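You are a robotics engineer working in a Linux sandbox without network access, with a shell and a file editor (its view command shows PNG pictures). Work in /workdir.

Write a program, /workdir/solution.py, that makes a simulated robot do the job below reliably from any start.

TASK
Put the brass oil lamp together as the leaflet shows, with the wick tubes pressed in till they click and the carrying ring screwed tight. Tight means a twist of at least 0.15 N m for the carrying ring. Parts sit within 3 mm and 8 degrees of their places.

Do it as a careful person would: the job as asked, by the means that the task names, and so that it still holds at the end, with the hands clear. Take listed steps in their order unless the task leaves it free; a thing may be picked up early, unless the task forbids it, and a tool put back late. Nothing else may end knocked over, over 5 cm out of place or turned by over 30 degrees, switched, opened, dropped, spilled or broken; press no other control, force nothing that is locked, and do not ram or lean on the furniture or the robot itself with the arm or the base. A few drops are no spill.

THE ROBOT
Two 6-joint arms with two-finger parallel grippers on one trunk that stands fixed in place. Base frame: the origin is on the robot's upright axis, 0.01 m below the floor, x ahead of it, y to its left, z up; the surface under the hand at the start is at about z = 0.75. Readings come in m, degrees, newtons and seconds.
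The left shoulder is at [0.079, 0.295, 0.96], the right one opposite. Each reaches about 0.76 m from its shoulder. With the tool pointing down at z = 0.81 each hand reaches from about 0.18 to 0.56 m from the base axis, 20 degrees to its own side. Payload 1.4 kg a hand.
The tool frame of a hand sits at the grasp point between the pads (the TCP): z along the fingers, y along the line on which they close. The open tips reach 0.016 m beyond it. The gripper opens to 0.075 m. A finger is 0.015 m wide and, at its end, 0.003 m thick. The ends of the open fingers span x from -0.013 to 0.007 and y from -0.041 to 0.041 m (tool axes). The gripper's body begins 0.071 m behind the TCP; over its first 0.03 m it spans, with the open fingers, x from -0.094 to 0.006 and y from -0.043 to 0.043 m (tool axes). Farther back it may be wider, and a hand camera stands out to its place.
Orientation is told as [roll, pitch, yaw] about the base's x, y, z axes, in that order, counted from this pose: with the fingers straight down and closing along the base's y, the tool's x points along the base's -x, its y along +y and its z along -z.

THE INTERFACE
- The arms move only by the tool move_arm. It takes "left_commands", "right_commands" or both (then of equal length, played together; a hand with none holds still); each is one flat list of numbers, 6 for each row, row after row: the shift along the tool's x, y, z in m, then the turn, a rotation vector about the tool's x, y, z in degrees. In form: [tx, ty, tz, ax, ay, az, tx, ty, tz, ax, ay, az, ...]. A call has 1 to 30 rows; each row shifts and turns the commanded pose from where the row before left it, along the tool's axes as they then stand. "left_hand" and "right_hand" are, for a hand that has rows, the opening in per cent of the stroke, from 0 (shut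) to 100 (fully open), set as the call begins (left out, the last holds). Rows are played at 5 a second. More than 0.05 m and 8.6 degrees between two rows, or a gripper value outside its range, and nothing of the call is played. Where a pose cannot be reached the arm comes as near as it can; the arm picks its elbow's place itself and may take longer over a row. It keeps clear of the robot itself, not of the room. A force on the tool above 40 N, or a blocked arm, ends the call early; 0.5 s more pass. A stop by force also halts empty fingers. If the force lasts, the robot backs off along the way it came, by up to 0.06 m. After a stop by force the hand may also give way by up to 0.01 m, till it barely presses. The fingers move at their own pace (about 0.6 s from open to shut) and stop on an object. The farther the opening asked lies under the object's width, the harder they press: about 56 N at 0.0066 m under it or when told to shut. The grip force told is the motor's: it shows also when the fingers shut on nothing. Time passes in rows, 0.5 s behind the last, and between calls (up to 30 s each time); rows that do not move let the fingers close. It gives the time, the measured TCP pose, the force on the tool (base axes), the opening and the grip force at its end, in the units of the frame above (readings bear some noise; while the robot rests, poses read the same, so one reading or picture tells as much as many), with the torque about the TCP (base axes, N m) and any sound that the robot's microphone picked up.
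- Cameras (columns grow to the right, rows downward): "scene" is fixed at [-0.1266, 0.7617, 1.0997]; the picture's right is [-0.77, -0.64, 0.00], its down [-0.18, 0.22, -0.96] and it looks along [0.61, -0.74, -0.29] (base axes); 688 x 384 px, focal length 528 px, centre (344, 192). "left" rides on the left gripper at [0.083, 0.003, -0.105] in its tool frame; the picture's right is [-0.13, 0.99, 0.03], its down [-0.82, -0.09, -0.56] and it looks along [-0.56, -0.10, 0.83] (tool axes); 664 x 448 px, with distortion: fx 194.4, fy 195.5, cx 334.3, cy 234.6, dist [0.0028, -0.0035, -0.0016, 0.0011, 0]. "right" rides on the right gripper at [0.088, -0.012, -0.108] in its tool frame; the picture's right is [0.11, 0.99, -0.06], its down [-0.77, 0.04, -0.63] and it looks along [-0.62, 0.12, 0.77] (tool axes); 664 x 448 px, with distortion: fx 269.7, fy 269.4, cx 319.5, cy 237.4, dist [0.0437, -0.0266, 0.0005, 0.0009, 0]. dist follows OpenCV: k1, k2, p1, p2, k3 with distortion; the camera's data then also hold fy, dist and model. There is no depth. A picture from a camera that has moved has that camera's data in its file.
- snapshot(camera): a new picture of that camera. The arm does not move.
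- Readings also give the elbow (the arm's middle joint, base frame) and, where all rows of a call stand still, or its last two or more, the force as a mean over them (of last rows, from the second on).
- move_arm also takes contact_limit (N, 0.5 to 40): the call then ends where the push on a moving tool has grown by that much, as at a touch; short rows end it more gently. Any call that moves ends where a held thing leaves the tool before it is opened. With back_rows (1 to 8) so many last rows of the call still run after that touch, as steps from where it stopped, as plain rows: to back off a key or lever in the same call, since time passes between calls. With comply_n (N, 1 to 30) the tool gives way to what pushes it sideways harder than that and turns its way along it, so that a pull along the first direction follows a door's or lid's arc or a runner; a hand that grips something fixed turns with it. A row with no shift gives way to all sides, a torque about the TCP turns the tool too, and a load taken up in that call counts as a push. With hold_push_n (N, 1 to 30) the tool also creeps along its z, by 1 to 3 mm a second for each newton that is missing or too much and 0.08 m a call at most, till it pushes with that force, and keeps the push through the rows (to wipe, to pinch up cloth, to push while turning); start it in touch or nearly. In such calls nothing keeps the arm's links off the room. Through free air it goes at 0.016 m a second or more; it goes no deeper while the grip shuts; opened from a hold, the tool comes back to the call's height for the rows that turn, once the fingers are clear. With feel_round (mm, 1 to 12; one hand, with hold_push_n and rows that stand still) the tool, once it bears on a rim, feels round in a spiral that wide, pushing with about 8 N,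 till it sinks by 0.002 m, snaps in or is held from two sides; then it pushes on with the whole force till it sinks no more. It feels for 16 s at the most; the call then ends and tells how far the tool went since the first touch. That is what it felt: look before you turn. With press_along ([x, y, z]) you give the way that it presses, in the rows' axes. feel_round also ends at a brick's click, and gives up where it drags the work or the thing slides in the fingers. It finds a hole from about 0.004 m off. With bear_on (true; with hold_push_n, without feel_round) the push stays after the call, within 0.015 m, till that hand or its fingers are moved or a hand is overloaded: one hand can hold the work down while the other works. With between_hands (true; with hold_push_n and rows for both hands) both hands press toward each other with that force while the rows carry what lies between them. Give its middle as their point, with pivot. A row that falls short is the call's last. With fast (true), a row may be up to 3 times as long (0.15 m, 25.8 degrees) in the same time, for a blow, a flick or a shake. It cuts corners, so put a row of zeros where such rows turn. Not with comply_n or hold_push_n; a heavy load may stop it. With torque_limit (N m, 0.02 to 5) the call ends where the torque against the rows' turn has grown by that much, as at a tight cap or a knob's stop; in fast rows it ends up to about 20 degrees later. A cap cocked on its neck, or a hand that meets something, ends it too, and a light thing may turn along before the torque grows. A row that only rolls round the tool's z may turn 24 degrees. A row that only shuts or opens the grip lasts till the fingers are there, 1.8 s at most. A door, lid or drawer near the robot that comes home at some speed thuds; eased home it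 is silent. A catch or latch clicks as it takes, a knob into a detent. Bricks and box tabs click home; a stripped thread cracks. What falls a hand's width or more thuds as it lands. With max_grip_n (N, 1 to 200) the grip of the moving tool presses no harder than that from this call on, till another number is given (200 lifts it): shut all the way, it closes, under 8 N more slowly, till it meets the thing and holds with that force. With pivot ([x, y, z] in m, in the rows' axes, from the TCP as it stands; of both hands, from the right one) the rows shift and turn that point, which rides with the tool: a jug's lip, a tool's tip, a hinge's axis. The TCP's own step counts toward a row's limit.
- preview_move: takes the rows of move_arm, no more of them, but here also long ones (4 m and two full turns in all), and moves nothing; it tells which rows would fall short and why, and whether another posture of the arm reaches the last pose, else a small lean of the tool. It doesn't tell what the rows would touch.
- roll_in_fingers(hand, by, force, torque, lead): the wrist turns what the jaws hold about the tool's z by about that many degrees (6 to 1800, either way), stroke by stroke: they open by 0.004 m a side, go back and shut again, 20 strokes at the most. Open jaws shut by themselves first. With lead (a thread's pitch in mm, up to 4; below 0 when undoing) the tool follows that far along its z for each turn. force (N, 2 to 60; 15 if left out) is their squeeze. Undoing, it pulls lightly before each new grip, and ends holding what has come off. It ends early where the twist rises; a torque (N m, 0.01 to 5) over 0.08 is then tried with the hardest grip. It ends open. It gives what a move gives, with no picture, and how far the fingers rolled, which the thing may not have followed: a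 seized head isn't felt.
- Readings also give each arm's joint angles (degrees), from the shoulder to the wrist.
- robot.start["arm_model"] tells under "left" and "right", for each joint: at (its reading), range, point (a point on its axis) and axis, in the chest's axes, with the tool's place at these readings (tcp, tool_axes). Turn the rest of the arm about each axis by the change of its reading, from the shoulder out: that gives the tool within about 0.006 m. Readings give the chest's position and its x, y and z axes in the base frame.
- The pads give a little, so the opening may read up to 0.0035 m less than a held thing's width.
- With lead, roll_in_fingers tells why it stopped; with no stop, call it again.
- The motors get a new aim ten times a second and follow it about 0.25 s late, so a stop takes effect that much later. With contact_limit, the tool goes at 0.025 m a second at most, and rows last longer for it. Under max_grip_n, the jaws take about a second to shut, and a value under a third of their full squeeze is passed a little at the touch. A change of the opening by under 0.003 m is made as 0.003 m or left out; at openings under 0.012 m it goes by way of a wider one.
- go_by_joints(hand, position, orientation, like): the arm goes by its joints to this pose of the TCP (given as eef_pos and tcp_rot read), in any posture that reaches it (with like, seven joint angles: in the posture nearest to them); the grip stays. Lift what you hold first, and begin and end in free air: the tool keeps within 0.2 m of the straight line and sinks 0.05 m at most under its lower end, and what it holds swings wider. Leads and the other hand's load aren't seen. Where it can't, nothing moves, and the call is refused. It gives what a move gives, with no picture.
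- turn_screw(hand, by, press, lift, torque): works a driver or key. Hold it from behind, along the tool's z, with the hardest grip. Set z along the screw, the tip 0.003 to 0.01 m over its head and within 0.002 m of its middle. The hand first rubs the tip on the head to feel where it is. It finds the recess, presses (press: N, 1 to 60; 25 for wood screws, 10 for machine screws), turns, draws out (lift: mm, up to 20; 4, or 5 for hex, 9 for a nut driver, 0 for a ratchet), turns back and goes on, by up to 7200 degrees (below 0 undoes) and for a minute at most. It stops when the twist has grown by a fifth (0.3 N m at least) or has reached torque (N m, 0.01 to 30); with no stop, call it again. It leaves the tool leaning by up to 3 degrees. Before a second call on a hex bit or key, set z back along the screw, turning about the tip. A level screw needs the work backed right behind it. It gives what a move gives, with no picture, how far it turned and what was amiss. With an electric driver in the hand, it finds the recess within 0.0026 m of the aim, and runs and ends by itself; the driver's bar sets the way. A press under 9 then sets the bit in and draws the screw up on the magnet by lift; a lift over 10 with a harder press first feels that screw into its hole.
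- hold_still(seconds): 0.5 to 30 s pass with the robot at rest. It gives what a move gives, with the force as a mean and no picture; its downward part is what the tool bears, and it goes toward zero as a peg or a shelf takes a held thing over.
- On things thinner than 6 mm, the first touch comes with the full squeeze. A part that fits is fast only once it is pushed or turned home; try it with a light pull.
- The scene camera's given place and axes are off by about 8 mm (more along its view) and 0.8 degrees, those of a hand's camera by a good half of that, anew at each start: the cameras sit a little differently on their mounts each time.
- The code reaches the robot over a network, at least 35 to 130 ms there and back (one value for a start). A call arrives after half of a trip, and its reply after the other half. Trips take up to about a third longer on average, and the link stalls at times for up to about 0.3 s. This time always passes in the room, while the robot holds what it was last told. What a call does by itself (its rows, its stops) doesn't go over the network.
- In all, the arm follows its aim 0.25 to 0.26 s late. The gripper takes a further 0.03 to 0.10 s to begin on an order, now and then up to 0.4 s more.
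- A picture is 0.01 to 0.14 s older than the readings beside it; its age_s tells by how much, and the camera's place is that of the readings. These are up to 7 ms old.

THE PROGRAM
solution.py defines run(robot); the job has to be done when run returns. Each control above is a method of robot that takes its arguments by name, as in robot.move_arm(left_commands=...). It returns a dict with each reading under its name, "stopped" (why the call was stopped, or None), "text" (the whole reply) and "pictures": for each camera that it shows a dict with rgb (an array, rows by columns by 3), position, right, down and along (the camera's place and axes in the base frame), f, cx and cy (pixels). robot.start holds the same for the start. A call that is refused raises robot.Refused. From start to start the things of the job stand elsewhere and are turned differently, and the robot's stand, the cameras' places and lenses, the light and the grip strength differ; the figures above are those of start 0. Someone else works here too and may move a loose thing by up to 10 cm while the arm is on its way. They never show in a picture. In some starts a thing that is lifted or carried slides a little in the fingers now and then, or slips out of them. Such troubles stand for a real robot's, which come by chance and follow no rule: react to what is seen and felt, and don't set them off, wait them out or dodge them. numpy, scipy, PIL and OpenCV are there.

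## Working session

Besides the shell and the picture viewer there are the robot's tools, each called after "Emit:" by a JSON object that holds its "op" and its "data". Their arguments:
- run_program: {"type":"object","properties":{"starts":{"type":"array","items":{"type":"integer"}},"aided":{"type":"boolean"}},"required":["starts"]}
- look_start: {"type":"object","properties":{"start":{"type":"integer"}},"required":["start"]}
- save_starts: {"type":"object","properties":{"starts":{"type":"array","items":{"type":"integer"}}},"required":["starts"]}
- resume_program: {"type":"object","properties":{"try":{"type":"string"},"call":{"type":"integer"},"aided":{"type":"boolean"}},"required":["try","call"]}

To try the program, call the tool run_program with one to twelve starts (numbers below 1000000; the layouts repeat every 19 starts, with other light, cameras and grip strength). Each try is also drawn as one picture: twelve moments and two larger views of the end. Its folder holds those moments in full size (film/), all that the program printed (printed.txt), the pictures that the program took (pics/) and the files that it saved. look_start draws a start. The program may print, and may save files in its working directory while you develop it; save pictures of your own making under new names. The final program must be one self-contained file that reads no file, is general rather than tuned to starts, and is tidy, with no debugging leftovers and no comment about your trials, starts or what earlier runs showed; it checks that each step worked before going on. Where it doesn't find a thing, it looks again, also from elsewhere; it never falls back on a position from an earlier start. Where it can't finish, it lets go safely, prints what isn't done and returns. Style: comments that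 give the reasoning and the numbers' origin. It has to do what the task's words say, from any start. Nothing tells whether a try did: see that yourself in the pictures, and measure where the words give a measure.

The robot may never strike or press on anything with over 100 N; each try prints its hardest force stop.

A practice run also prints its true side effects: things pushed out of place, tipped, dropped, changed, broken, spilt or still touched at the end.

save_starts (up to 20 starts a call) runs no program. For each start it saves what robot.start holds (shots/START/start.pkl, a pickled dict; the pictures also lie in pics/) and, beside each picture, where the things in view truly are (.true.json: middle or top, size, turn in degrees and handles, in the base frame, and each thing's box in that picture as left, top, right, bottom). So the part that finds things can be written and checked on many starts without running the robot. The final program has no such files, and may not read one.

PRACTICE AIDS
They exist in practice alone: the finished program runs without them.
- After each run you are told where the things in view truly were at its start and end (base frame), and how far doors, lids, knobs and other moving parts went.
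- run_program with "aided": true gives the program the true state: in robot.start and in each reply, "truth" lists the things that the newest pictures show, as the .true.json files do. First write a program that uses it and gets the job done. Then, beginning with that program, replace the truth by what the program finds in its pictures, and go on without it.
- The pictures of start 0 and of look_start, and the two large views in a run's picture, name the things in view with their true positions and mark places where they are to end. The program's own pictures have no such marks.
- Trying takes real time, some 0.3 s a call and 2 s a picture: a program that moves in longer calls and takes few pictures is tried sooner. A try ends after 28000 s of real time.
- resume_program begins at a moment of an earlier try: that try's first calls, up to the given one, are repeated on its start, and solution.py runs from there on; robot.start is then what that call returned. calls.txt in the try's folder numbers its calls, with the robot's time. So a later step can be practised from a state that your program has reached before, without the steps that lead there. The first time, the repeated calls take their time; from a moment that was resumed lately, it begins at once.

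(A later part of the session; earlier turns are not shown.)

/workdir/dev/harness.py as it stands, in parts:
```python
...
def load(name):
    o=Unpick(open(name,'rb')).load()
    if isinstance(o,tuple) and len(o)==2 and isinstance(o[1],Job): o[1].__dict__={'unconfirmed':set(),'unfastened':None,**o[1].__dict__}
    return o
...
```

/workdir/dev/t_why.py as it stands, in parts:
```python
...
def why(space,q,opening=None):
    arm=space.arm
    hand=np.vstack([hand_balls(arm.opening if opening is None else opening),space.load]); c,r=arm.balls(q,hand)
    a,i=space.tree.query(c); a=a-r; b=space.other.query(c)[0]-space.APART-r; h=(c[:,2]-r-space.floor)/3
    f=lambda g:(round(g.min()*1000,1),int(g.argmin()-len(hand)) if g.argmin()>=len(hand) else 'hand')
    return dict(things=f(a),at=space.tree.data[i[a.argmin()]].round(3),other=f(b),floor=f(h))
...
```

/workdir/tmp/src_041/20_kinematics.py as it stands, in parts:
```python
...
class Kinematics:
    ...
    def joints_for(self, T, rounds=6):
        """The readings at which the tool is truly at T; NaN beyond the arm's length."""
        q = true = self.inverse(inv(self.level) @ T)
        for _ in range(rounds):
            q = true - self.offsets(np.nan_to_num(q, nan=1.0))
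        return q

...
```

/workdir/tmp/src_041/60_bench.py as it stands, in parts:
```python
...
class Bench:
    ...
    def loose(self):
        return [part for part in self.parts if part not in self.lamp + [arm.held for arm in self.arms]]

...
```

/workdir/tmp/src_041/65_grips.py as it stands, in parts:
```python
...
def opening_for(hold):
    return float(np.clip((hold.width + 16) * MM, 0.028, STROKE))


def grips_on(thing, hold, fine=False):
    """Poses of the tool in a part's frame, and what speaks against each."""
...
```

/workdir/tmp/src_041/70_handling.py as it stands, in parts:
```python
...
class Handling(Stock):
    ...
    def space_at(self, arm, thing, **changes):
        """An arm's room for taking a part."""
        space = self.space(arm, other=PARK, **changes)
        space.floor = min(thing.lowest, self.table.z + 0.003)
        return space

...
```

```bash
cd /workdir/dev && cat ../src/53_table.py | sed -n 1,140p; python - <<'EOF'
from t_why import *
j=load('/workdir/runs/041_start46/ck_17.pkl')[1]; t=j.loose()[0]; arm=j.arms[1]
hold=HOLDS['shield'][0]
tools,costs=grips_on(t,hold); sp=j.space_at(arm,t)
for k in np.argsort(costs)[:14]:
    T=t.T@tools[k]; q=arm.joints_for(T); print(round(costs[k],2),round(deg(np.arctan2(-tools[k][2,0],-tools[k][2,2]))),deg(q).round(),why(sp,q,opening_for(hold)) if np.isfinite(q).all() else '')
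print(t.middle,j.table.z)
EOF
```

```text
# ------------------------------------------------------------------- table

def learn_table_colours(views):
    """Each camera's colour of the table, which fills most of the space before the robot."""
    spots = grid(np.arange(0.36, 0.56, 0.01), np.arange(-0.45, 0.45, 0.01), [0.75])
    for arm in dict.fromkeys(view.arm for view in views):
        colours = []
        for view in (v for v in views if v.arm is arm):
            pixels = view.project(spots)
            pixels = pixels[view.inside(pixels) & (sample(np.uint8(view.own_hand(6)), pixels) == 0)]
            colours.append(sample(view.rgb, pixels))
        arm.table_colour = np.median(np.vstack(colours), 0)
    for view in views:
        view.classify()


class Table:
    """The table top, and how high anything other than the lamp's parts stands on it."""

    CELL = 0.005
    XS, YS = np.arange(0.1, 0.95, CELL), np.arange(-0.85, 0.85, CELL)   # as far as the arms reach
    TALL = 0.1

    def __init__(self, views):
        masks = {view: np.dstack([view.bare, np.uint8(~view.own_hand(6))]) for view in views}
        self.spots = grid(self.XS, self.YS)
        # At the top's height the views agree best on where its edges are (things on it add 5 mm).
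        heights = np.arange(0.71, 0.781, 0.005)
        votes = [self.votes(masks, np.c_[self.spots[::7], np.full(len(self.spots[::7]), z)]) for z in heights]
        self.z = heights[np.argmin([np.sum(bare * (seen - bare) / (seen + 1)) for bare, seen in votes])] - 0.005
        self.carve(masks)

    @staticmethod
    def votes(masks, points):
        """How many views show bare table at each point, and how many show the point at all."""
        bare, seen = np.zeros((2, len(points)))
        for view, mask in masks.items():
            pixels = view.project(points)
            inside = view.inside(pixels)
            value, free = sample(mask, pixels[inside]).T
            bare[inside] += free * value / 255
            seen[inside] += free
        return bare, seen

    def carve(self, masks):
        """A spot is taken up from the table to the height at which the table shows behind it."""
        heights, taken = np.zeros(len(self.spots)), np.arange(len(self.spots))
        for height in np.arange(0.002, self.TALL + 0.004, 0.004):
            bare, seen = self.votes(masks, np.c_[self.spots[taken], np.full(len(taken), self.z + height)])
            taken = taken[bare < 0.6 + 0.1 * seen]
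            heights[taken] = height + 0.002
        heights = heights.reshape(len(self.XS), -1)
        labels, _ = ndimage.label(ndimage.binary_opening(heights == 0, iterations=3))
        bare = np.argwhere(labels == np.argmax(np.bincount(labels[labels > 0])))
        corners = cv2.boxPoints(cv2.minAreaRect(np.float32(bare[:, ::-1])))
        top = cv2.fillConvexPoly(np.zeros(heights.shape, np.uint8), np.int32(corners.round()), 1)
        top = ndimage.binary_erosion(top, iterations=1)
        tall = ndimage.binary_opening(heights >= self.TALL, iterations=3) | ~top
        self.margin = ndimage.distance_transform_edt(~tall) * self.CELL
        # The only tall thing on the table is the leaflet, which leans back by 30 degrees.
        heights[tall] = np.minimum(0.28, 0.02 + 2 * ndimage.distance_transform_edt(tall) * self.CELL)[tall]
        # Beyond the far and side edges there may be walls; between table and robot there is air.
        near = np.vstack([corners, [(self.cell((0, y))[1], 0) for y in (-0.6, 0.6)]])
        room = cv2.fillConvexPoly(np.zeros(heights.shape, np.uint8), cv2.convexHull(np.int32(near)), 1)
        heights[~top] = np.where(ndimage.binary_dilation(room, iterations=2), 0, 0.2)[~top]
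        heights[top & ~tall & ~ndimage.binary_erosion(top, iterations=4)] = 0   # the edge's own blur
        # The table never shows behind the middle of something wide: that is a board, 22 mm high with its pegs.
        wide = ndimage.distance_transform_edt((heights > 0) & ~tall) * self.CELL > 0.035
        wide = ndimage.binary_dilation(wide, iterations=9)
        self.heights = np.where(tall, heights, np.minimum(heights, np.where(wide, 0.022, 0.05)))

    def leave_out(self, part):
        """Takes a known part off the map. A holder is no more than 22 mm high beside a part on it."""
        gap = cKDTree(part.surface[:, :2]).query(self.spots, distance_upper_bound=0.05)[0].reshape(self.heights.shape)
        gap[self.margin == 0] = np.inf
        if part.lowest > self.z + 0.005:
            self.heights[(gap < 0.05) & (self.heights > 0.022)] = 0.022
        self.heights[gap < 0.009] = 0

    @property
    def points(self):
        """Points on the tops and sides of what stands on the table."""
        heights, lowest = self.heights.ravel(), ndimage.minimum_filter(self.heights, 3).ravel()
        sides = [np.c_[self.spots, np.full(len(lowest), h)][(lowest < h) & (h < heights)]
                 for h in np.arange(0.005, 0.28, 0.006)]
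        return np.vstack(sides + [np.c_[self.spots, heights][heights > 0]]) + self.z * Z

    def specks(self):
        """The places of small things that stand by themselves."""
        labels, _ = ndimage.label(ndimage.binary_dilation(self.heights > 0))
        spots = [self.spots[(labels == label).ravel() & (self.heights > 0.005).ravel()] for label in range(1, labels.max() + 1)]
        return [np.r_[s.mean(0), self.z + 0.008] for s in spots if 3 <= len(s) <= 80 and self.margin[self.cell(s)].min() > 0.01]

    def cell(self, points):
        cells = np.round((np.asarray(points)[..., :2] - (self.XS[0], self.YS[0])) / self.CELL)
        return tuple(np.moveaxis(np.int32(np.clip(cells, 0, (len(self.XS) - 1, len(self.YS) - 1))), -1, 0))

    def holds(self, points):
        return self.margin[self.cell(points)] > 0
0.06 24 [-11.  32. 104.  29.  69. -64.] {'things': (np.float64(-1.4), 'hand'), 'at': array([ 0.49 , -0.345,  0.791]), 'other': (np.float64(526.4), 0), 'floor': (np.float64(12.5), 'hand')}
0.06 24 [ -2.  43.  86.  59. 113. 125.] {'things': (np.float64(-0.5), 'hand'), 'at': array([ 0.485, -0.35 ,  0.788]), 'other': (np.float64(519.0), 0), 'floor': (np.float64(12.5), 'hand')}
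0.08 28 [ -1.  45.  83.  63. 116. 128.] {'things': (np.float64(-0.2), 'hand'), 'at': array([ 0.485, -0.35 ,  0.788]), 'other': (np.float64(517.7), 0), 'floor': (np.float64(12.4), 'hand')}
0.08 28 [-12.  32. 106.  27.  65. -65.] {'things': (np.float64(-1.0), 'hand'), 'at': array([ 0.49 , -0.345,  0.791]), 'other': (np.float64(528.9), 0), 'floor': (np.float64(12.4), 'hand')}
0.12 20 [ -9.  33. 102.  32.  73. -62.] {'things': (np.float64(-1.0), 'hand'), 'at': array([ 0.49 , -0.345,  0.791]), 'other': (np.float64(524.1), 0), 'floor': (np.float64(12.6), 'hand')}
0.12 20 [ -4.  41.  89.  55. 110. 123.] {'things': (np.float64(-0.4), 'hand'), 'at': array([ 0.485, -0.35 ,  0.788]), 'other': (np.float64(520.6), 0), 'floor': (np.float64(12.6), 'hand')}
0.17 32 [  1.  48.  79.  67. 119. 130.] {'things': (np.float64(-0.2), 'hand'), 'at': array([ 0.485, -0.35 ,  0.782]), 'other': (np.float64(516.5), 0), 'floor': (np.float64(12.4), 'hand')}
0.18 32 [-14.  31. 108.  25.  61. -66.] {'things': (np.float64(-1.0), 'hand'), 'at': array([ 0.49 , -0.345,  0.788]), 'other': (np.float64(531.5), 0), 'floor': (np.float64(12.4), 'hand')}
0.25 16 [ -7.  34. 100.  34.  77. -61.] {'things': (np.float64(-0.4), 'hand'), 'at': array([ 0.49 , -0.345,  0.791]), 'other': (np.float64(521.9), 0), 'floor': (np.float64(12.6), 'hand')}
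0.26 16 [ -5.  39.  92.  52. 106. 121.] {'things': (np.float64(-1.0), 'hand'), 'at': array([ 0.49 , -0.345,  0.791]), 'other': (np.float64(522.3), 0), 'floor': (np.float64(12.6), 'hand')}
0.35 36 [  2.  51.  75.  72. 121. 133.] {'things': (np.float64(0.0), 'hand'), 'at': array([ 0.49 , -0.345,  0.791]), 'other': (np.float64(515.7), 0), 'floor': (np.float64(12.4), 'hand')}
0.36 36 [-16.  31. 109.  23.  57. -67.] {'things': (np.float64(-0.7), 'hand'), 'at': array([ 0.49 , -0.345,  0.788]), 'other': (np.float64(534.3), 0), 'floor': (np.float64(12.4), 'hand')}
0.47 12 [ -6.  36.  98.  36.  81. -60.] {'things': (np.float64(0.2), 'hand'), 'at': array([ 0.485, -0.355,  0.788]), 'other': (np.float64(519.9), 0), 'floor': (np.float64(12.8), 'hand')}
0.48 12 [ -7.  37.  95.  48. 103. 119.] {'things': (np.float64(-1.4), 'hand'), 'at': array([ 0.49 , -0.345,  0.791]), 'other': (np.float64(524.2), 0), 'floor': (np.float64(12.8), 'hand')}
[ 0.4724 -0.3427  0.7834] 0.7407391825296465
```

```bash
cd /workdir; wc -l src/*.py; cat src/75_job.py
```

```text
   123 src/10_geometry.py
   151 src/20_kinematics.py
   121 src/25_solids.py
   104 src/27_parts.py
   117 src/30_view.py
   204 src/35_calibration.py
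   209 src/40_arm.py
    98 src/45_space.py
   111 src/50_fitting.py
    99 src/53_table.py
   261 src/55_search.py
   166 src/60_bench.py
    95 src/62_stock.py
   124 src/65_grips.py
   240 src/70_handling.py
   265 src/72_mounting.py
   258 src/75_job.py
  2746 total
# --------------------------------------------------------------------- job

STEPS = ["foot", "baluster", "dish", "ball", "font"] + ["tube"] * 4 + ["cap"] * 4 + ["lid", "arm", "ring"] + ["shield"] * 2


class Job(Mounting):
    """Goes through the leaflet's steps, checks each, and mends what goes wrong."""

    def left(self):
        return list((Counter(STEPS) - Counter(part.kind for part in self.lamp)).elements())

    def due(self):
        return next(iter(self.left()), None)

    def choose_spot(self):
        """The lamp is built where one hand can stand over it to turn the ring, and the other
        still reaches it well. The lane leads from the foot's place to there."""
        foot = self.part("foot")
        self.main = main = self.arms[int(self.part("foot" if "ring" in self.missing() else "ring").middle[1] < 0)]
        spots = grid(np.arange(0.34, 0.5, 0.01), np.arange(-0.3, 0.301, 0.01), [foot.T[2, 3]])
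        lanes = np.linspace(foot.T[:3, 3], spots, 12)
        room = self.room(self.parts)[self.table.cell(lanes)]
        tools = hand_pose(spots + Z * 0.25 * self.scale, azimuth(spots - main.root) + rad([[-90], [0], [90]]), rad(20))
        q = main.joints_for(tools, 3)
        costs = np.where(main.leeway(q) > 0.04, 0.5 * strain(main, q), 99 * norm(spots - main.root, axis=1)).max(0)
        costs += ((norm((spots - self.rig.other(main).root)[:, :2], axis=1) - 0.46) / 0.08) ** 2
        costs += (np.maximum(0, 0.13 - room[-1]) / 0.04) ** 2 + (np.maximum(0, 0.39 - spots[:, 0]) / 0.04) ** 2
        costs += np.maximum(0, 0.078 - room[3:]).sum(0) / 0.0002
        costs += 0.7 * sum(self.gap(part, lanes).min(0) < 0.085 for part in self.parts if part is not foot)
        self.lane = lanes[:, np.argmin(costs)]
        log('spot', self.lane[-1], costs.min(), [float(norm((self.lane[-1] - a.root)[:2]).round(3)) for a in self.arms])

    @staticmethod
    def gap(part, places):
        return cKDTree(part.surface[:, :2]).query(places[..., :2])[0]

    def make_room(self):
        """Moves the parts that lie in the dish, in the lane, or where the lamp will bar the way to them.
        The shields are better left in their rack, since they cannot stand elsewhere."""
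        spot = self.lane[-1]
        font = pose(spot + 0.113 * Z) @ spin(Z, azimuth(spot - self.main.root) + np.pi / 4)
        lamp = [Thing("foot", pose(spot), self.scale), Thing("font", font, self.scale)]
        for thing in sorted(self.loose(), key=lambda part: (not self.in_dish(part), part.middle[0])):
            if thing.kind != "foot" and (self.in_dish(thing) or self.gap(thing, self.lane[1:]).min() < 0.085
                                         or thing.kind != "shield" and not self.within_reach(thing, 7, extra=lamp)):
                views = self.examine(thing)
                self.move(thing, self.handy(thing), views)

    def set_foot(self):
        self.choose_spot()
        self.make_room()
        foot = self.part("foot")
        if norm(self.lane[-1] - self.lane[0]) > 0.015:
            views = self.examine(foot)
            self.move(foot, Site(pose(self.lane[-1]) @ spin(Z, compass(24)), 0, 0), views)
        views = self.close_ups(foot.middle, 0.27, 4, foot, 70)
        fit(views, [([foot], freedom(0.004, 0.002, 0.005, 0, 0.01))], self.parts, 0.006)
        log('foot', foot.T[:3, 3], foot.T[:3, 2], foot.scale, self.scale)
        if foot in self.doubted or norm(foot.T[:3, 3] - self.lane[-1]) > 0.025:
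            raise Failed("the foot is not on its spot")
        self.lamp.append(foot)
        self.lane[:] = foot.T[:3, 3]

    def mount(self, kind):
        arm = self.fetch(kind, self.site(kind))
        thing = arm.held
        self.rig.heard -= CLICKS
        for tries_left in (2, 1, 0):
            try:
                self.insert(arm)
                break
            except Failed as trouble:
                print(f"setback: {trouble}")
                log('RETRY', trouble)
                self.back_off(arm)
                if not (arm.held and tries_left):
                    raise Failed(f"the {kind} is not put in") from trouble
                self.park(self.rig.other(arm))
                self.inspect()
        if kind != "ring":
            self.release(arm)
            if self.seated([self.look(arm) for arm in self.arms], thing) > 0.3:
                self.unconfirmed.remove(thing)
            else:   # it, or what bears it, may have turned as the fingers let go
                self.inspect()

    def fasten(self, part):
        if part.kind == "tube":
            self.press(part)
        else:
            self.screw(part)

    def seated(self, views, part):
        """How well views show a part in its seat: about 0.6 if it is there, and 0.1 if the seat is empty."""
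        twin, others = copy.copy(part), [other for other in self.parts if other is not part]
        outlines = fit(views, [([twin], freedom(0.001, 0.001, 0.01, 0.01))], others, 0.002)[0][0]
        log('   seated', part.kind, round(likeness(outlines), 2), round(presence(views, part, self.parts), 2), (step_between(part.T, twin.T) / MM).round(1)[[0, 1, 2, 5]])
        return likeness(outlines) + 0.25 * presence(views, part, self.parts)

    def confirm(self, part, views):
        """A part of the lamp that does not show in its seat, not even from near by, counts as lost."""
        dump((views, self.lamp, self.parts), 'cf_%s' % part.kind)
        if self.seated(views, part) < 0.3:
            views = self.close_ups(part.middle, 0.02 + viewing_distance(part.shape.radius), 3, part, 85)
            if self.seated(views, part) < 0.3:
                self.lamp.remove(part)
                self.unfastened = None if self.unfastened is part else self.unfastened
                self.lose(part)
                raise Failed(f"the {part.kind} is not in its seat")
        self.unconfirmed.discard(part)

    def inspect(self):
        """Measures the lamp from all sides and checks the parts that could be out of their seats. Returns the views."""
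        foot = self.lamp[0]
        self.doubted = [part for part in self.doubted if part is not foot]
        views = self.close_ups(foot.at(0, 0, 130), 0.27, 4, foot, 70)
        if foot in self.doubted:
            raise Failed("the lamp is not where it was")
        fit(views, [(self.lamp, freedom(0.004, 0.001, 0.002))], self.parts, 0.006)
        self.lane[:] = foot.T[:3, 3]
        for group in filter(None, (self.mounted("font", "tube", "cap"), self.mounted("arm", "shield"), self.mounted("ring"))):
            angles = np.linspace(-np.pi, np.pi, 91) / FOLD[group[0].kind]
            turns = turned(np.eye(4), np.outer(angles, Z), foot.middle)
            points = apply(turns, np.vstack([part.core for part in group]))
            turn = turns[np.argmax(sum(brassiness(view, points) for view in views) - 0.1 * np.abs(angles))]
            for part in group:
                part.T = turn @ part.T
            fit(views, [(group, freedom(yaw=0.05))], self.parts, 0.004)
            log('   yaw', group[0].kind, deg(azimuth(turn[:3, 0])).round(), deg(azimuth(group[0].T[:3, 0])).round(1))
        for part in list(self.lamp):
            if part.kind in ("cap", "shield") or part in self.unconfirmed or part is self.unfastened:
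                self.confirm(part, views)
        return views

    def look_into_seats(self, kind, views):
        """A part that has been given up for lost may be in a seat after all."""
        goals = self.site(kind).goals
        for goal in goals[np.unique(goals[:, :3, 3].round(3), axis=0, return_index=True)[1]]:
            guess = Thing(kind, goal, self.scale)
            if self.seated(views, guess) > 0.42:
                self.parts.append(guess)
                return self.seat(guess, goal)

    def arm_askew(self):
        """How far the shade arm is from the middle between two spouts, in degrees."""
        turn = azimuth(self.part("arm").T[:3, 0]) - azimuth(self.part("font").T[:3, 0])
        return abs(deg(wrap(turn - np.pi / 4, np.pi / 2)))

    def dropped(self, arm):
        """A part has slipped from the fingers. Over its seat, it may well have fallen into it."""
        thing, arm.held = arm.held, None
        if self.lamp and thing.kind == self.due():
            goals = self.site(thing.kind).goals
            goal = goals[np.argmin(norm(goals[:, :2, 3] - thing.T[:2, 3], axis=1))]
            if norm(goal[:2, 3] - thing.T[:2, 3]) < 0.004:
                return self.seat(thing, goal)
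        self.lose(thing)

    def back_off(self, arm):
        """Takes a hand out of the work, with its part if it still has it."""
        thing, rise = arm.held, 0.025
        if thing and thing.kind != "foot":
            with contextlib.suppress(Failed):
                arm.close(arm.squeeze)
            top = self.part("foot").at(0, 0, ROD_TOP)
            threaded = norm((thing.middle - top)[:2]) < 0.02
            rise += threaded * max(0, top[2] - thing.at(0, 0, HUB_BOTTOM * (thing.kind == "arm"))[2])
            if arm.opening < (0.009 if threaded and thing.kind in STACK else 0.0008):   # on the rod, or on nothing
                self.dropped(arm)
        with contextlib.suppress(Failed):
            if arm.held and thing.kind != "foot":
                self.lift(arm, rise)
            elif arm.held or self.space(arm).clearance(arm.q) < 0.008:
                self.release(arm)

    def withdraw(self):
        """Empties and parks both hands. A held part goes back to where it was taken."""
        for arm in sorted(self.arms, key=lambda arm: -arm.opening):
            self.back_off(arm)
            if arm.held:
                self.set_down(arm, arm.held.home)
            self.park(arm)

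    def catch_up(self):
        """Looks into what the pictures have put in doubt, and for what is missing."""
        if "thud" in self.rig.heard:
            self.rig.heard.remove("thud")
            self.doubted += self.lamp[:1]
        while self.doubted:
            part = self.doubted[0]
            self.doubted = [other for other in self.doubted if other is not part]
            if part in self.lamp:
                views = self.inspect()
                if self.due() in self.missing() and not self.unfastened:
                    self.look_into_seats(self.due(), views)
            elif part in self.parts:
                self.examine(part)
        # What a whole search has not turned up is sought again only when the work cannot go on without it.
        if self.vain_hunts < (1 if any(part.kind == self.due() for part in self.loose()) else 3):
            self.hunt()

    def advance(self):
        """Does the next thing that is to be done. Tells whether there was one."""
        if not self.unfastened:
            self.catch_up()
        kind = self.due()
        if self.unfastened:
            self.fasten(self.unfastened)
        elif kind == "foot":
            self.set_foot()
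        elif kind:
            if kind in ("dish", "font"):
                self.make_room()
            if kind in ("lid", "ring"):   # the last chances to get at what is under them
                self.inspect()
            if kind == "ring" and self.arm_askew() > 5:   # of the 8 degrees allowed, 3 are left for the measure's error
                self.lamp.remove(self.part("arm"))
                raise Failed("the shade arm is askew")
            self.mount(kind)
        else:
            self.inspect()
            return False
        if not self.unfastened: checkpoint(self, '%02d' % len(self.lamp))   #dev
        return True

    def assemble(self):
        setbacks, troubled = Counter(), False
        while True:
            try:
                if troubled:
                    self.withdraw()
                    self.doubted += self.lamp[:1]
                    troubled = False
                    self.catch_up()
                if not self.advance():
                    return
            except (Failed, ValueError) as trouble:   # numpy raises the latter where a search comes up empty
                print(f"setback: {trouble}")
                log('SETBACK', trouble, '' if isinstance(trouble, Failed) else __import__('traceback').format_exc())
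                troubled = True
                setbacks[len(self.lamp)] += 1
                checkpoint(self, 'setback%d' % setbacks.total())
                if setbacks[len(self.lamp)] > 6:
                    raise


def run(robot):
    job = Job(Rig(robot))
    try:
        job.take_stock(job.survey())
        checkpoint(job, 'stock')
        job.assemble()
        print("the lamp is put together" if job.arm_askew() < 8 else "not done: the shade arm has ended up askew")
    except (Failed, ValueError) as trouble:
        steps = [f"fastening the {job.unfastened.kind}"] if job.unfastened else []
        print(f"given up, since {trouble}; not done: {', '.join(steps + job.left())}")
    with contextlib.suppress(Failed, ValueError):
        job.withdraw()
```

```bash
cd /workdir; cat src/72_mounting.py
```

```text
# ---------------------------------------------------------------- mounting

STACK = {"foot": 27.2, "baluster": 45, "dish": 19.5, "ball": 21.5, "font": 37.1, "lid": 21.5, "arm": 17.8}
# How deep (mm) a tube's plug goes into its spout, a cap over the wick, and a shield's tang into the arm.
PLUG, COLLAR_TOP, WICK, TANG, HUB_BOTTOM = 9.5, 19.4, 12.8, 13, 24.3
# The ring's thread: its pitch and the length that takes hold (m). The twist to end with (N m, beyond
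# that of free turning) is the task's 0.15 and four times the noise of the reading.
PITCH, THREAD, TIGHT = 0.00125, 0.0095, 0.25
CLICKS = {"snap", "click"}


def held_freedom(arm, slide):
    """A held part can slide and turn between the pads, and a round hub can roll."""
    turn, play = slide / max(0.025, arm.held.shape.radius), np.zeros((7, 7))
    play[:6, :6] = np.kron(np.eye(2), arm.tool[:3, :3]) * (slide, 0.5 * MM, slide, 0.015, turn, 0.015)
    play[3:6, 6] = arm.held.T[:3, 2] * turn * (arm.held.kind in ("font", "arm"))
    return play


class Mounting(Handling):
    """Brings held parts to their seats on the lamp, and makes them fast."""

    def __init__(self, rig):
        super().__init__(rig)
        self.main = None           # the arm that will turn the ring
        self.unconfirmed = set()   # parts that have not yet been seen in their seats
        self.unfastened = None     # a tube or the ring that is in its seat but not yet fast

    def seat(self, thing, goal):
        thing.T = goal @ pose(Z * THREAD * self.scale * (thing.kind == "ring"))
        self.lamp.append(thing)
        self.unconfirmed.add(thing)
        self.unfastened = thing if thing.kind in ("tube", "ring") else None

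    def mounted(self, *kinds):
        return [part for part in self.lamp if part.kind in kinds]

    def site(self, kind):
        """Where the next part of this kind goes on the lamp as it now stands."""
        mm = MM * self.scale
        if kind == "tube":
            seats, rise = self.part("font").T @ spin(Z, compass(4)) @ pose((SPOUT * mm, 0, (SPOUT_TOP - PLUG) * mm)), PLUG
        elif kind == "cap":
            seats, rise = np.array([tube.T for tube in self.mounted("tube")]) @ pose(Z * COLLAR_TOP * mm), WICK
        elif kind == "shield":
            seats = self.part("arm").T @ spin(Z, compass(2)) @ pose((ARM_END * mm, 0, (ARM_END_TOP - TANG) * mm))
            seats, rise = seats @ spin(Z, np.pi / 2), TANG
        else:
            return self.on_rod(kind)
        seats = np.array([T for T in seats if all(norm((T - part.T)[:3, 3]) > 0.02 for part in self.mounted(kind))])
        goals = (seats[:, None] @ spin(Z, compass(FOLD.get(kind, 24)))).reshape(-1, 4, 4)
        # Far seats come first, while nothing stands in the near ones.
        return Site(goals, (goals[:, 0, 3].max() - goals[:, 0, 3]) / 0.04, rise * mm)

    def on_rod(self, kind):
        mm, foot = MM * self.scale, self.part("foot")
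        seat, mouth = sum(STACK.get(part.kind, 0) for part in self.lamp), HUB_BOTTOM * (kind == "arm")
        across = azimuth(foot.T[:3, 3] - self.main.root) + np.pi / 2
        turns, costs = compass(24), 0
        if kind == "font":
            turns = across + np.pi / 4 + compass(4)
        elif kind == "arm":
            turns = azimuth(self.part("font").T[:3, 0]) + np.pi / 4
            turns = across + wrap(turns - across, np.pi / 2) + compass(2)
        elif kind == "ring":   # so that the first stroke, made before letting go, is a long one
            turns = across - rad(35) + compass(2)
        goals = foot.T @ pose(Z * (seat - mouth) * mm) @ spin(Z, turns - azimuth(foot.T[:3, 0]))
        return Site(goals, costs, (ROD_TOP - seat) * mm, mouth * mm, (ROD_TOP - seat + mouth) * mm,
                    self.main if kind == "ring" else None)

    def watch(self, arm, point, lowest):
        """Brings the other hand's camera to where it will see a point once this hand has come down
        to it, and is clear of this arm all the way to its lowest posture."""
        hiders = [(part.body, part.T) for part in self.lamp if part.body.depth(apply(inv(part.T), point)) < -3 * MM]
        for drop in (0, 0.016):
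            tool = shifted(arm.tool, -drop * Z)
            hiders += hand_solids(tool, arm.opening) + [(CAMERA, tool)]
        hiders.append((arm.held.body, shifted(arm.held.T, -0.008 * Z)))
        space = self.space(self.rig.other(arm), other=np.linspace(arm.q, lowest, 4))
        views = [self.look(arm)]
        if not any(self.face(space, point, distance, views, hiders, (50, 100)) for distance in (0.19, 0.26)):
            raise Failed("no place to watch from")

    def lamp_freedom(self, focus):
        """The lamp may seem shifted a little, and what is on the rod may have turned about it."""
        play = freedom(0.0015, 0.001)
        play[:6, 5] = 0.02 * np.r_[np.cross(Z, focus - self.lamp[0].T[:3, 3]), Z]
        return play

    def measure(self, arm, start, focus):
        """Fits the held part and the lamp in both hands' pictures."""
        views = [self.look(a) for a in (arm, self.rig.other(arm))]
        dump((views, arm, self.lamp, self.parts, focus, start), 'm_%s' % arm.held.kind)
        before = arm.held.T, self.lamp[0].T   #dev
        lamp = self.fit_held(arm, views, start, focus)
        held = self.held_outlines   #dev
        log('measure', (step_between(before[0], arm.held.T) / MM).round(1), 'lamp', (step_between(before[1], self.lamp[0].T) / MM).round(1)[[0, 1, 2, 5]],
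            np.round([likeness([o]) for o in held], 2), np.round([distinctness(held), distinctness(lamp)], 2))
        show([o.view for o in held], [arm.held] + self.lamp, centre=focus, half=.033)
        del self.held_outlines   #dev
        if self.lamp[0] in self.doubted or distinctness(lamp) < 0.2:
            raise Failed("the lamp is not where it was")

    def fit_held(self, arm, views, start, focus):
        """Returns the outlines of the lamp."""
        thing = arm.held
        for sought in (False, True):
            groups = [([thing], held_freedom(arm, start)), (self.lamp, self.lamp_freedom(focus))]
            (held, _), (lamp, _) = fit(views, groups, self.parts, max(0.002, 1.5 * start), focus)
            if sought or min(likeness([outline]) for outline in held) > (0.5 if start > MM else 0.15):
                thing.in_hand = inv(arm.tool) @ thing.T
                self.held_outlines = held   #dev
                return lamp
            self.seek_in_hand(arm, held)
            start = MM

    def seek_in_hand(self, arm, outlines):
        """Finds a held part that has slid or turned farther between the pads than a fit can follow.
        A slide along one camera's line of sight shows in the other only, so both count alike."""
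        thing, views = arm.held, [outline.view for outline in outlines]
        others = [part for part in self.parts if part is not thing]

        def tried(T):
            guess = Thing(thing.kind, T, thing.scale)
            found = fit(views, [([guess], held_freedom(arm, 0.002))], others, 0.003)[0][0]
            wick = thing.kind == "tube" and whiteness(views, guess.at(0, 0, 30.5))
            match = np.mean([likeness([outline]) + 1.5 / (len(outline.support) + 5) for outline in found])   # 0.3 if hidden
            far = 3 * norm(guess.middle - thing.middle) + 0.25 * norm(step_between(thing.T, guess.T)[3:])
            return match + 0.15 * wick - far, guess.T

        steps = grid(np.linspace(-0.012, 0.012, 13), [0], np.linspace(-0.012, 0.012, 13), np.linspace(-0.6, 0.6, 13))
        poses = arm.tool @ pose(steps[:, :3] + 0.01 * Z) @ spin(Y, steps[:, 3]) @ pose(-0.01 * Z) @ thing.in_hand
        cores = apply(poses @ inv(thing.T), thing.core)
        merit = sum(brassiness(view, cores) - 0.5 * brassiness(view, apply(poses, picked(thing.shape.layer(6 * MM), 80)))
                    for view in views)
        guesses = list(shifted(thing.T, np.outer([-9, -6, -3, 3, 6, 9], MM * unit(thing.middle - views[0].place))))
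        for _ in range(10):
            guesses.append(poses[merit.argmax()])
            merit[norm(cores - cores[merit.argmax()], axis=2).max(1) < 0.004] = -9
        (old, near), (new, far) = tried(thing.T), max(map(tried, guesses), key=lambda pair: pair[0])
        if new > old + 0.07: log('  sought in hand', round(old, 2), round(new, 2), (step_between(thing.T, far) / MM).round())   #dev
        thing.T = far if new > old + 0.07 else near

    def insert(self, arm):
        """Brings the held part into its seat, or as far down the rod as the hand can go with it."""
        thing, site = arm.held, self.site(arm.held.kind)
        rise, mouth = site.rise, site.mouth
        costs = placing(self.space(arm, [thing], other=PARK), site, arm.opening, thing.in_hand)
        if np.isinf(costs.min()):
            raise Failed(f"the {thing.kind} cannot be put in as it is held")

        def at(height):
            return self.site(thing.kind).goals[np.argmin(costs)] @ pose(Z * height)

        self.park(self.rig.other(arm))
        above = at(rise + 0.02) @ inv(thing.in_hand)
        self.reach(arm, above)
        arm.weigh(above)
        log('mass', thing.mass)
        entry = apply(at(rise), Z * mouth)
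        drop = THREAD - 0.002 if thing.kind == "ring" else max(0, site.rod - headroom(thing.in_hand))
        self.watch(arm, entry, arm.joints_for(at(drop) @ inv(thing.in_hand)))
        self.measure(arm, 0.002, entry + 0.01 * Z)
        for _ in range(7):
            arm.glide(at(rise + 0.004) @ inv(thing.in_hand), 0.005)
            self.measure(arm, 0.001, entry)
            # The last bit is left to the shoulder alone, so that no other joint slips.
            point = apply(thing.in_hand, Z * mouth)
            way = arm.jacobian(arm.q, point)[:3, 1]
            arm.trim(point, apply(at(rise), Z * mouth) + 0.003 * way / way[2], 0.4 * MM, tries=6)
            log('trimmed', (step_between(at(rise), thing.T) / MM).round(1))
            arm.follow(arm.q + np.outer(np.linspace(0, 0.012, 6)[1:] / -way[2], np.eye(6)[1]))
            log('entered', (step_between(at(rise), thing.T) / MM).round(1), arm.force)
            self.measure(arm, 0.001, entry)
            if thing.T[2, 3] < at(rise)[2, 3] - 0.0022:
                break
            log('missed', (step_between(at(rise), thing.T) / MM).round(1), arm.force)
        else:
            raise Failed(f"the {thing.kind} does not go in")
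        drop = max(drop, site.rod - headroom(thing.in_hand))
        for height in np.linspace(rise - 0.009, drop, 2 + int(rise / 0.04))[1:]:
            arm.glide(at(height) @ inv(thing.in_hand), 0.008)
            log('lowered', round(height, 4), (step_between(at(height), thing.T) / MM).round(1), arm.force, arm.opening)
            if thing.T[2, 3] > at(height)[2, 3] + 0.015:
                raise Failed(f"the {thing.kind} has jammed")
        arm.held = None
        self.seat(thing, at(0))

    def press(self, tube):
        """Presses a tube home from above, the fingertips on its collar to both sides of the stem."""
        tips = np.array([0.0015, 0, 0.0165])
        toward, lean = grid(compass(24), rad(np.arange(0, 31, 5))).T
        tools = hand_pose(tube.at(0, 0, COLLAR_TOP), toward, lean) @ pose(-tips)
        costs = []
        for arm in self.arms:
            # The soft wrist should bear as little of the push as can be.
            levers = arm.jacobian(np.nan_to_num(arm.inverse(tools)), tips)[:, 2, 3:]
            costs.append(comfort(self.space(arm, [tube], other=PARK), tools, (norm(levers, axis=1) / 0.03) ** 2,
                                 0.02, shifted(tools, 0.03 * Z), tools @ pose(-0.03 * Z), 40))
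        k, n = np.unravel_index(np.argmin(costs), np.shape(costs))
        arm, tool = self.arms[k], tools[n]
        log('press', arm.name, np.min(costs), deg(lean[n]), deg(arm.joints_for(tool)).round())
        self.park(self.rig.other(arm))
        self.reach(arm, shifted(tool, 0.03 * Z), 0.02)
        self.arrive(arm, shifted(tool, 0.0055 * Z), tips[2])   # till it clicks, it stands 2 mm proud
        arm.close(10, 0.0075)
        log('  opening', arm.opening)
        if arm.opening > 0.012:
            raise Failed("the fingers have closed on the tube's collar")
        arm.glide(shifted(tool, -0.002 * Z), 0.003)
        log('  bearing', (step_between(tool, arm.tool) / MM).round(1), arm.force)
        for force in (14, 22, 30, 38):
            arm.push(tips, -force * Z)
            log('  pushed', force, (step_between(tool, arm.tool) / MM).round(1), arm.force, arm.opening)
            if self.rig.heard & CLICKS:
                self.unfastened = None
                return self.release(arm, 0.03)
        raise Failed("the tube does not click")

    def screw(self, ring):
        """Turns the ring down by half turns, with a new grip for each. The seat is soft (0.006 N m
        a degree), so once the twist rises, small steps bring it to just what is wanted."""
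        arm, hold, seat = self.main, HOLDS["ring"][0], self.lamp[0].at(0, 0, sum(STACK.values()))
        line = azimuth(seat - arm.root)

        def hand(turn, height):
            place = seat + (height + hold.spot[2] * MM * self.scale) * Z
            return hand_pose(place, line + turn, rad(hold.lean)) @ pose(MM * (X * hold.aside - Z * hold.depth))

        def swivel(tool, angle, **options):
            turns = np.linspace(0, angle, int(abs(angle) / rad(8)) + 2)[1:]
            return arm.follow(arm.joints_for(turned(tool, np.outer(turns, Z), seat)), 2, **options)

        self.park(self.rig.other(arm))
        height, idle, twists, step = ring.T[2, 3] - seat[2], [], [], np.pi
        if arm.opening > 0.012:
            tool = hand(wrap(azimuth(ring.T[:3, 0]) - line, np.pi), height)
            self.reach(arm, tool @ pose(-0.04 * Z), opening_for(hold))
            self.arrive(arm, tool, 0)
            arm.close(hold.squeeze)
        for _ in range(150):
            turn = wrap(azimuth(-arm.tool[:3, 0]) - line)
            ring.T = pose(seat + height * Z) @ spin(Z, line + turn)
            if len(twists) > 1 and min(twists[-2:]) > TIGHT:
                self.unfastened = None
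                return self.release(arm)
            if turn < -rad(86):
                height = max(0, height - PITCH / 2)
                arm.follow([arm.q], 1, opening=0.05)
                swivel(hand(turn, height), rad(178))
                arm.close(hold.squeeze)
                log('  regrip', arm.opening, (step_between(hand(turn + np.pi, height), arm.tool) / MM).round(1))
                if abs(arm.opening / MM - hold.width) > 3:
                    raise Failed("the fingers missed the ring")
                continue
            # Aiming 2 mm too low presses it on lightly, so that the thread takes.
            tool = hand(turn, height - 0.002) if idle else shifted(arm.tool, -0.002 * Z)
            if swivel(tool, -min(step, turn + np.pi / 2), torque_limit=0.2 if step == np.pi else 3 * TIGHT):
                step = rad(6)
            elif step == np.pi:
                idle.append(arm.twist)
            else:
                twists.append(arm.twist - np.median(idle or [0]))
            log('  stroke', round(deg(turn)), round(height / MM, 1), arm.twist, arm.force)
        raise Failed("the ring does not get tight")
```

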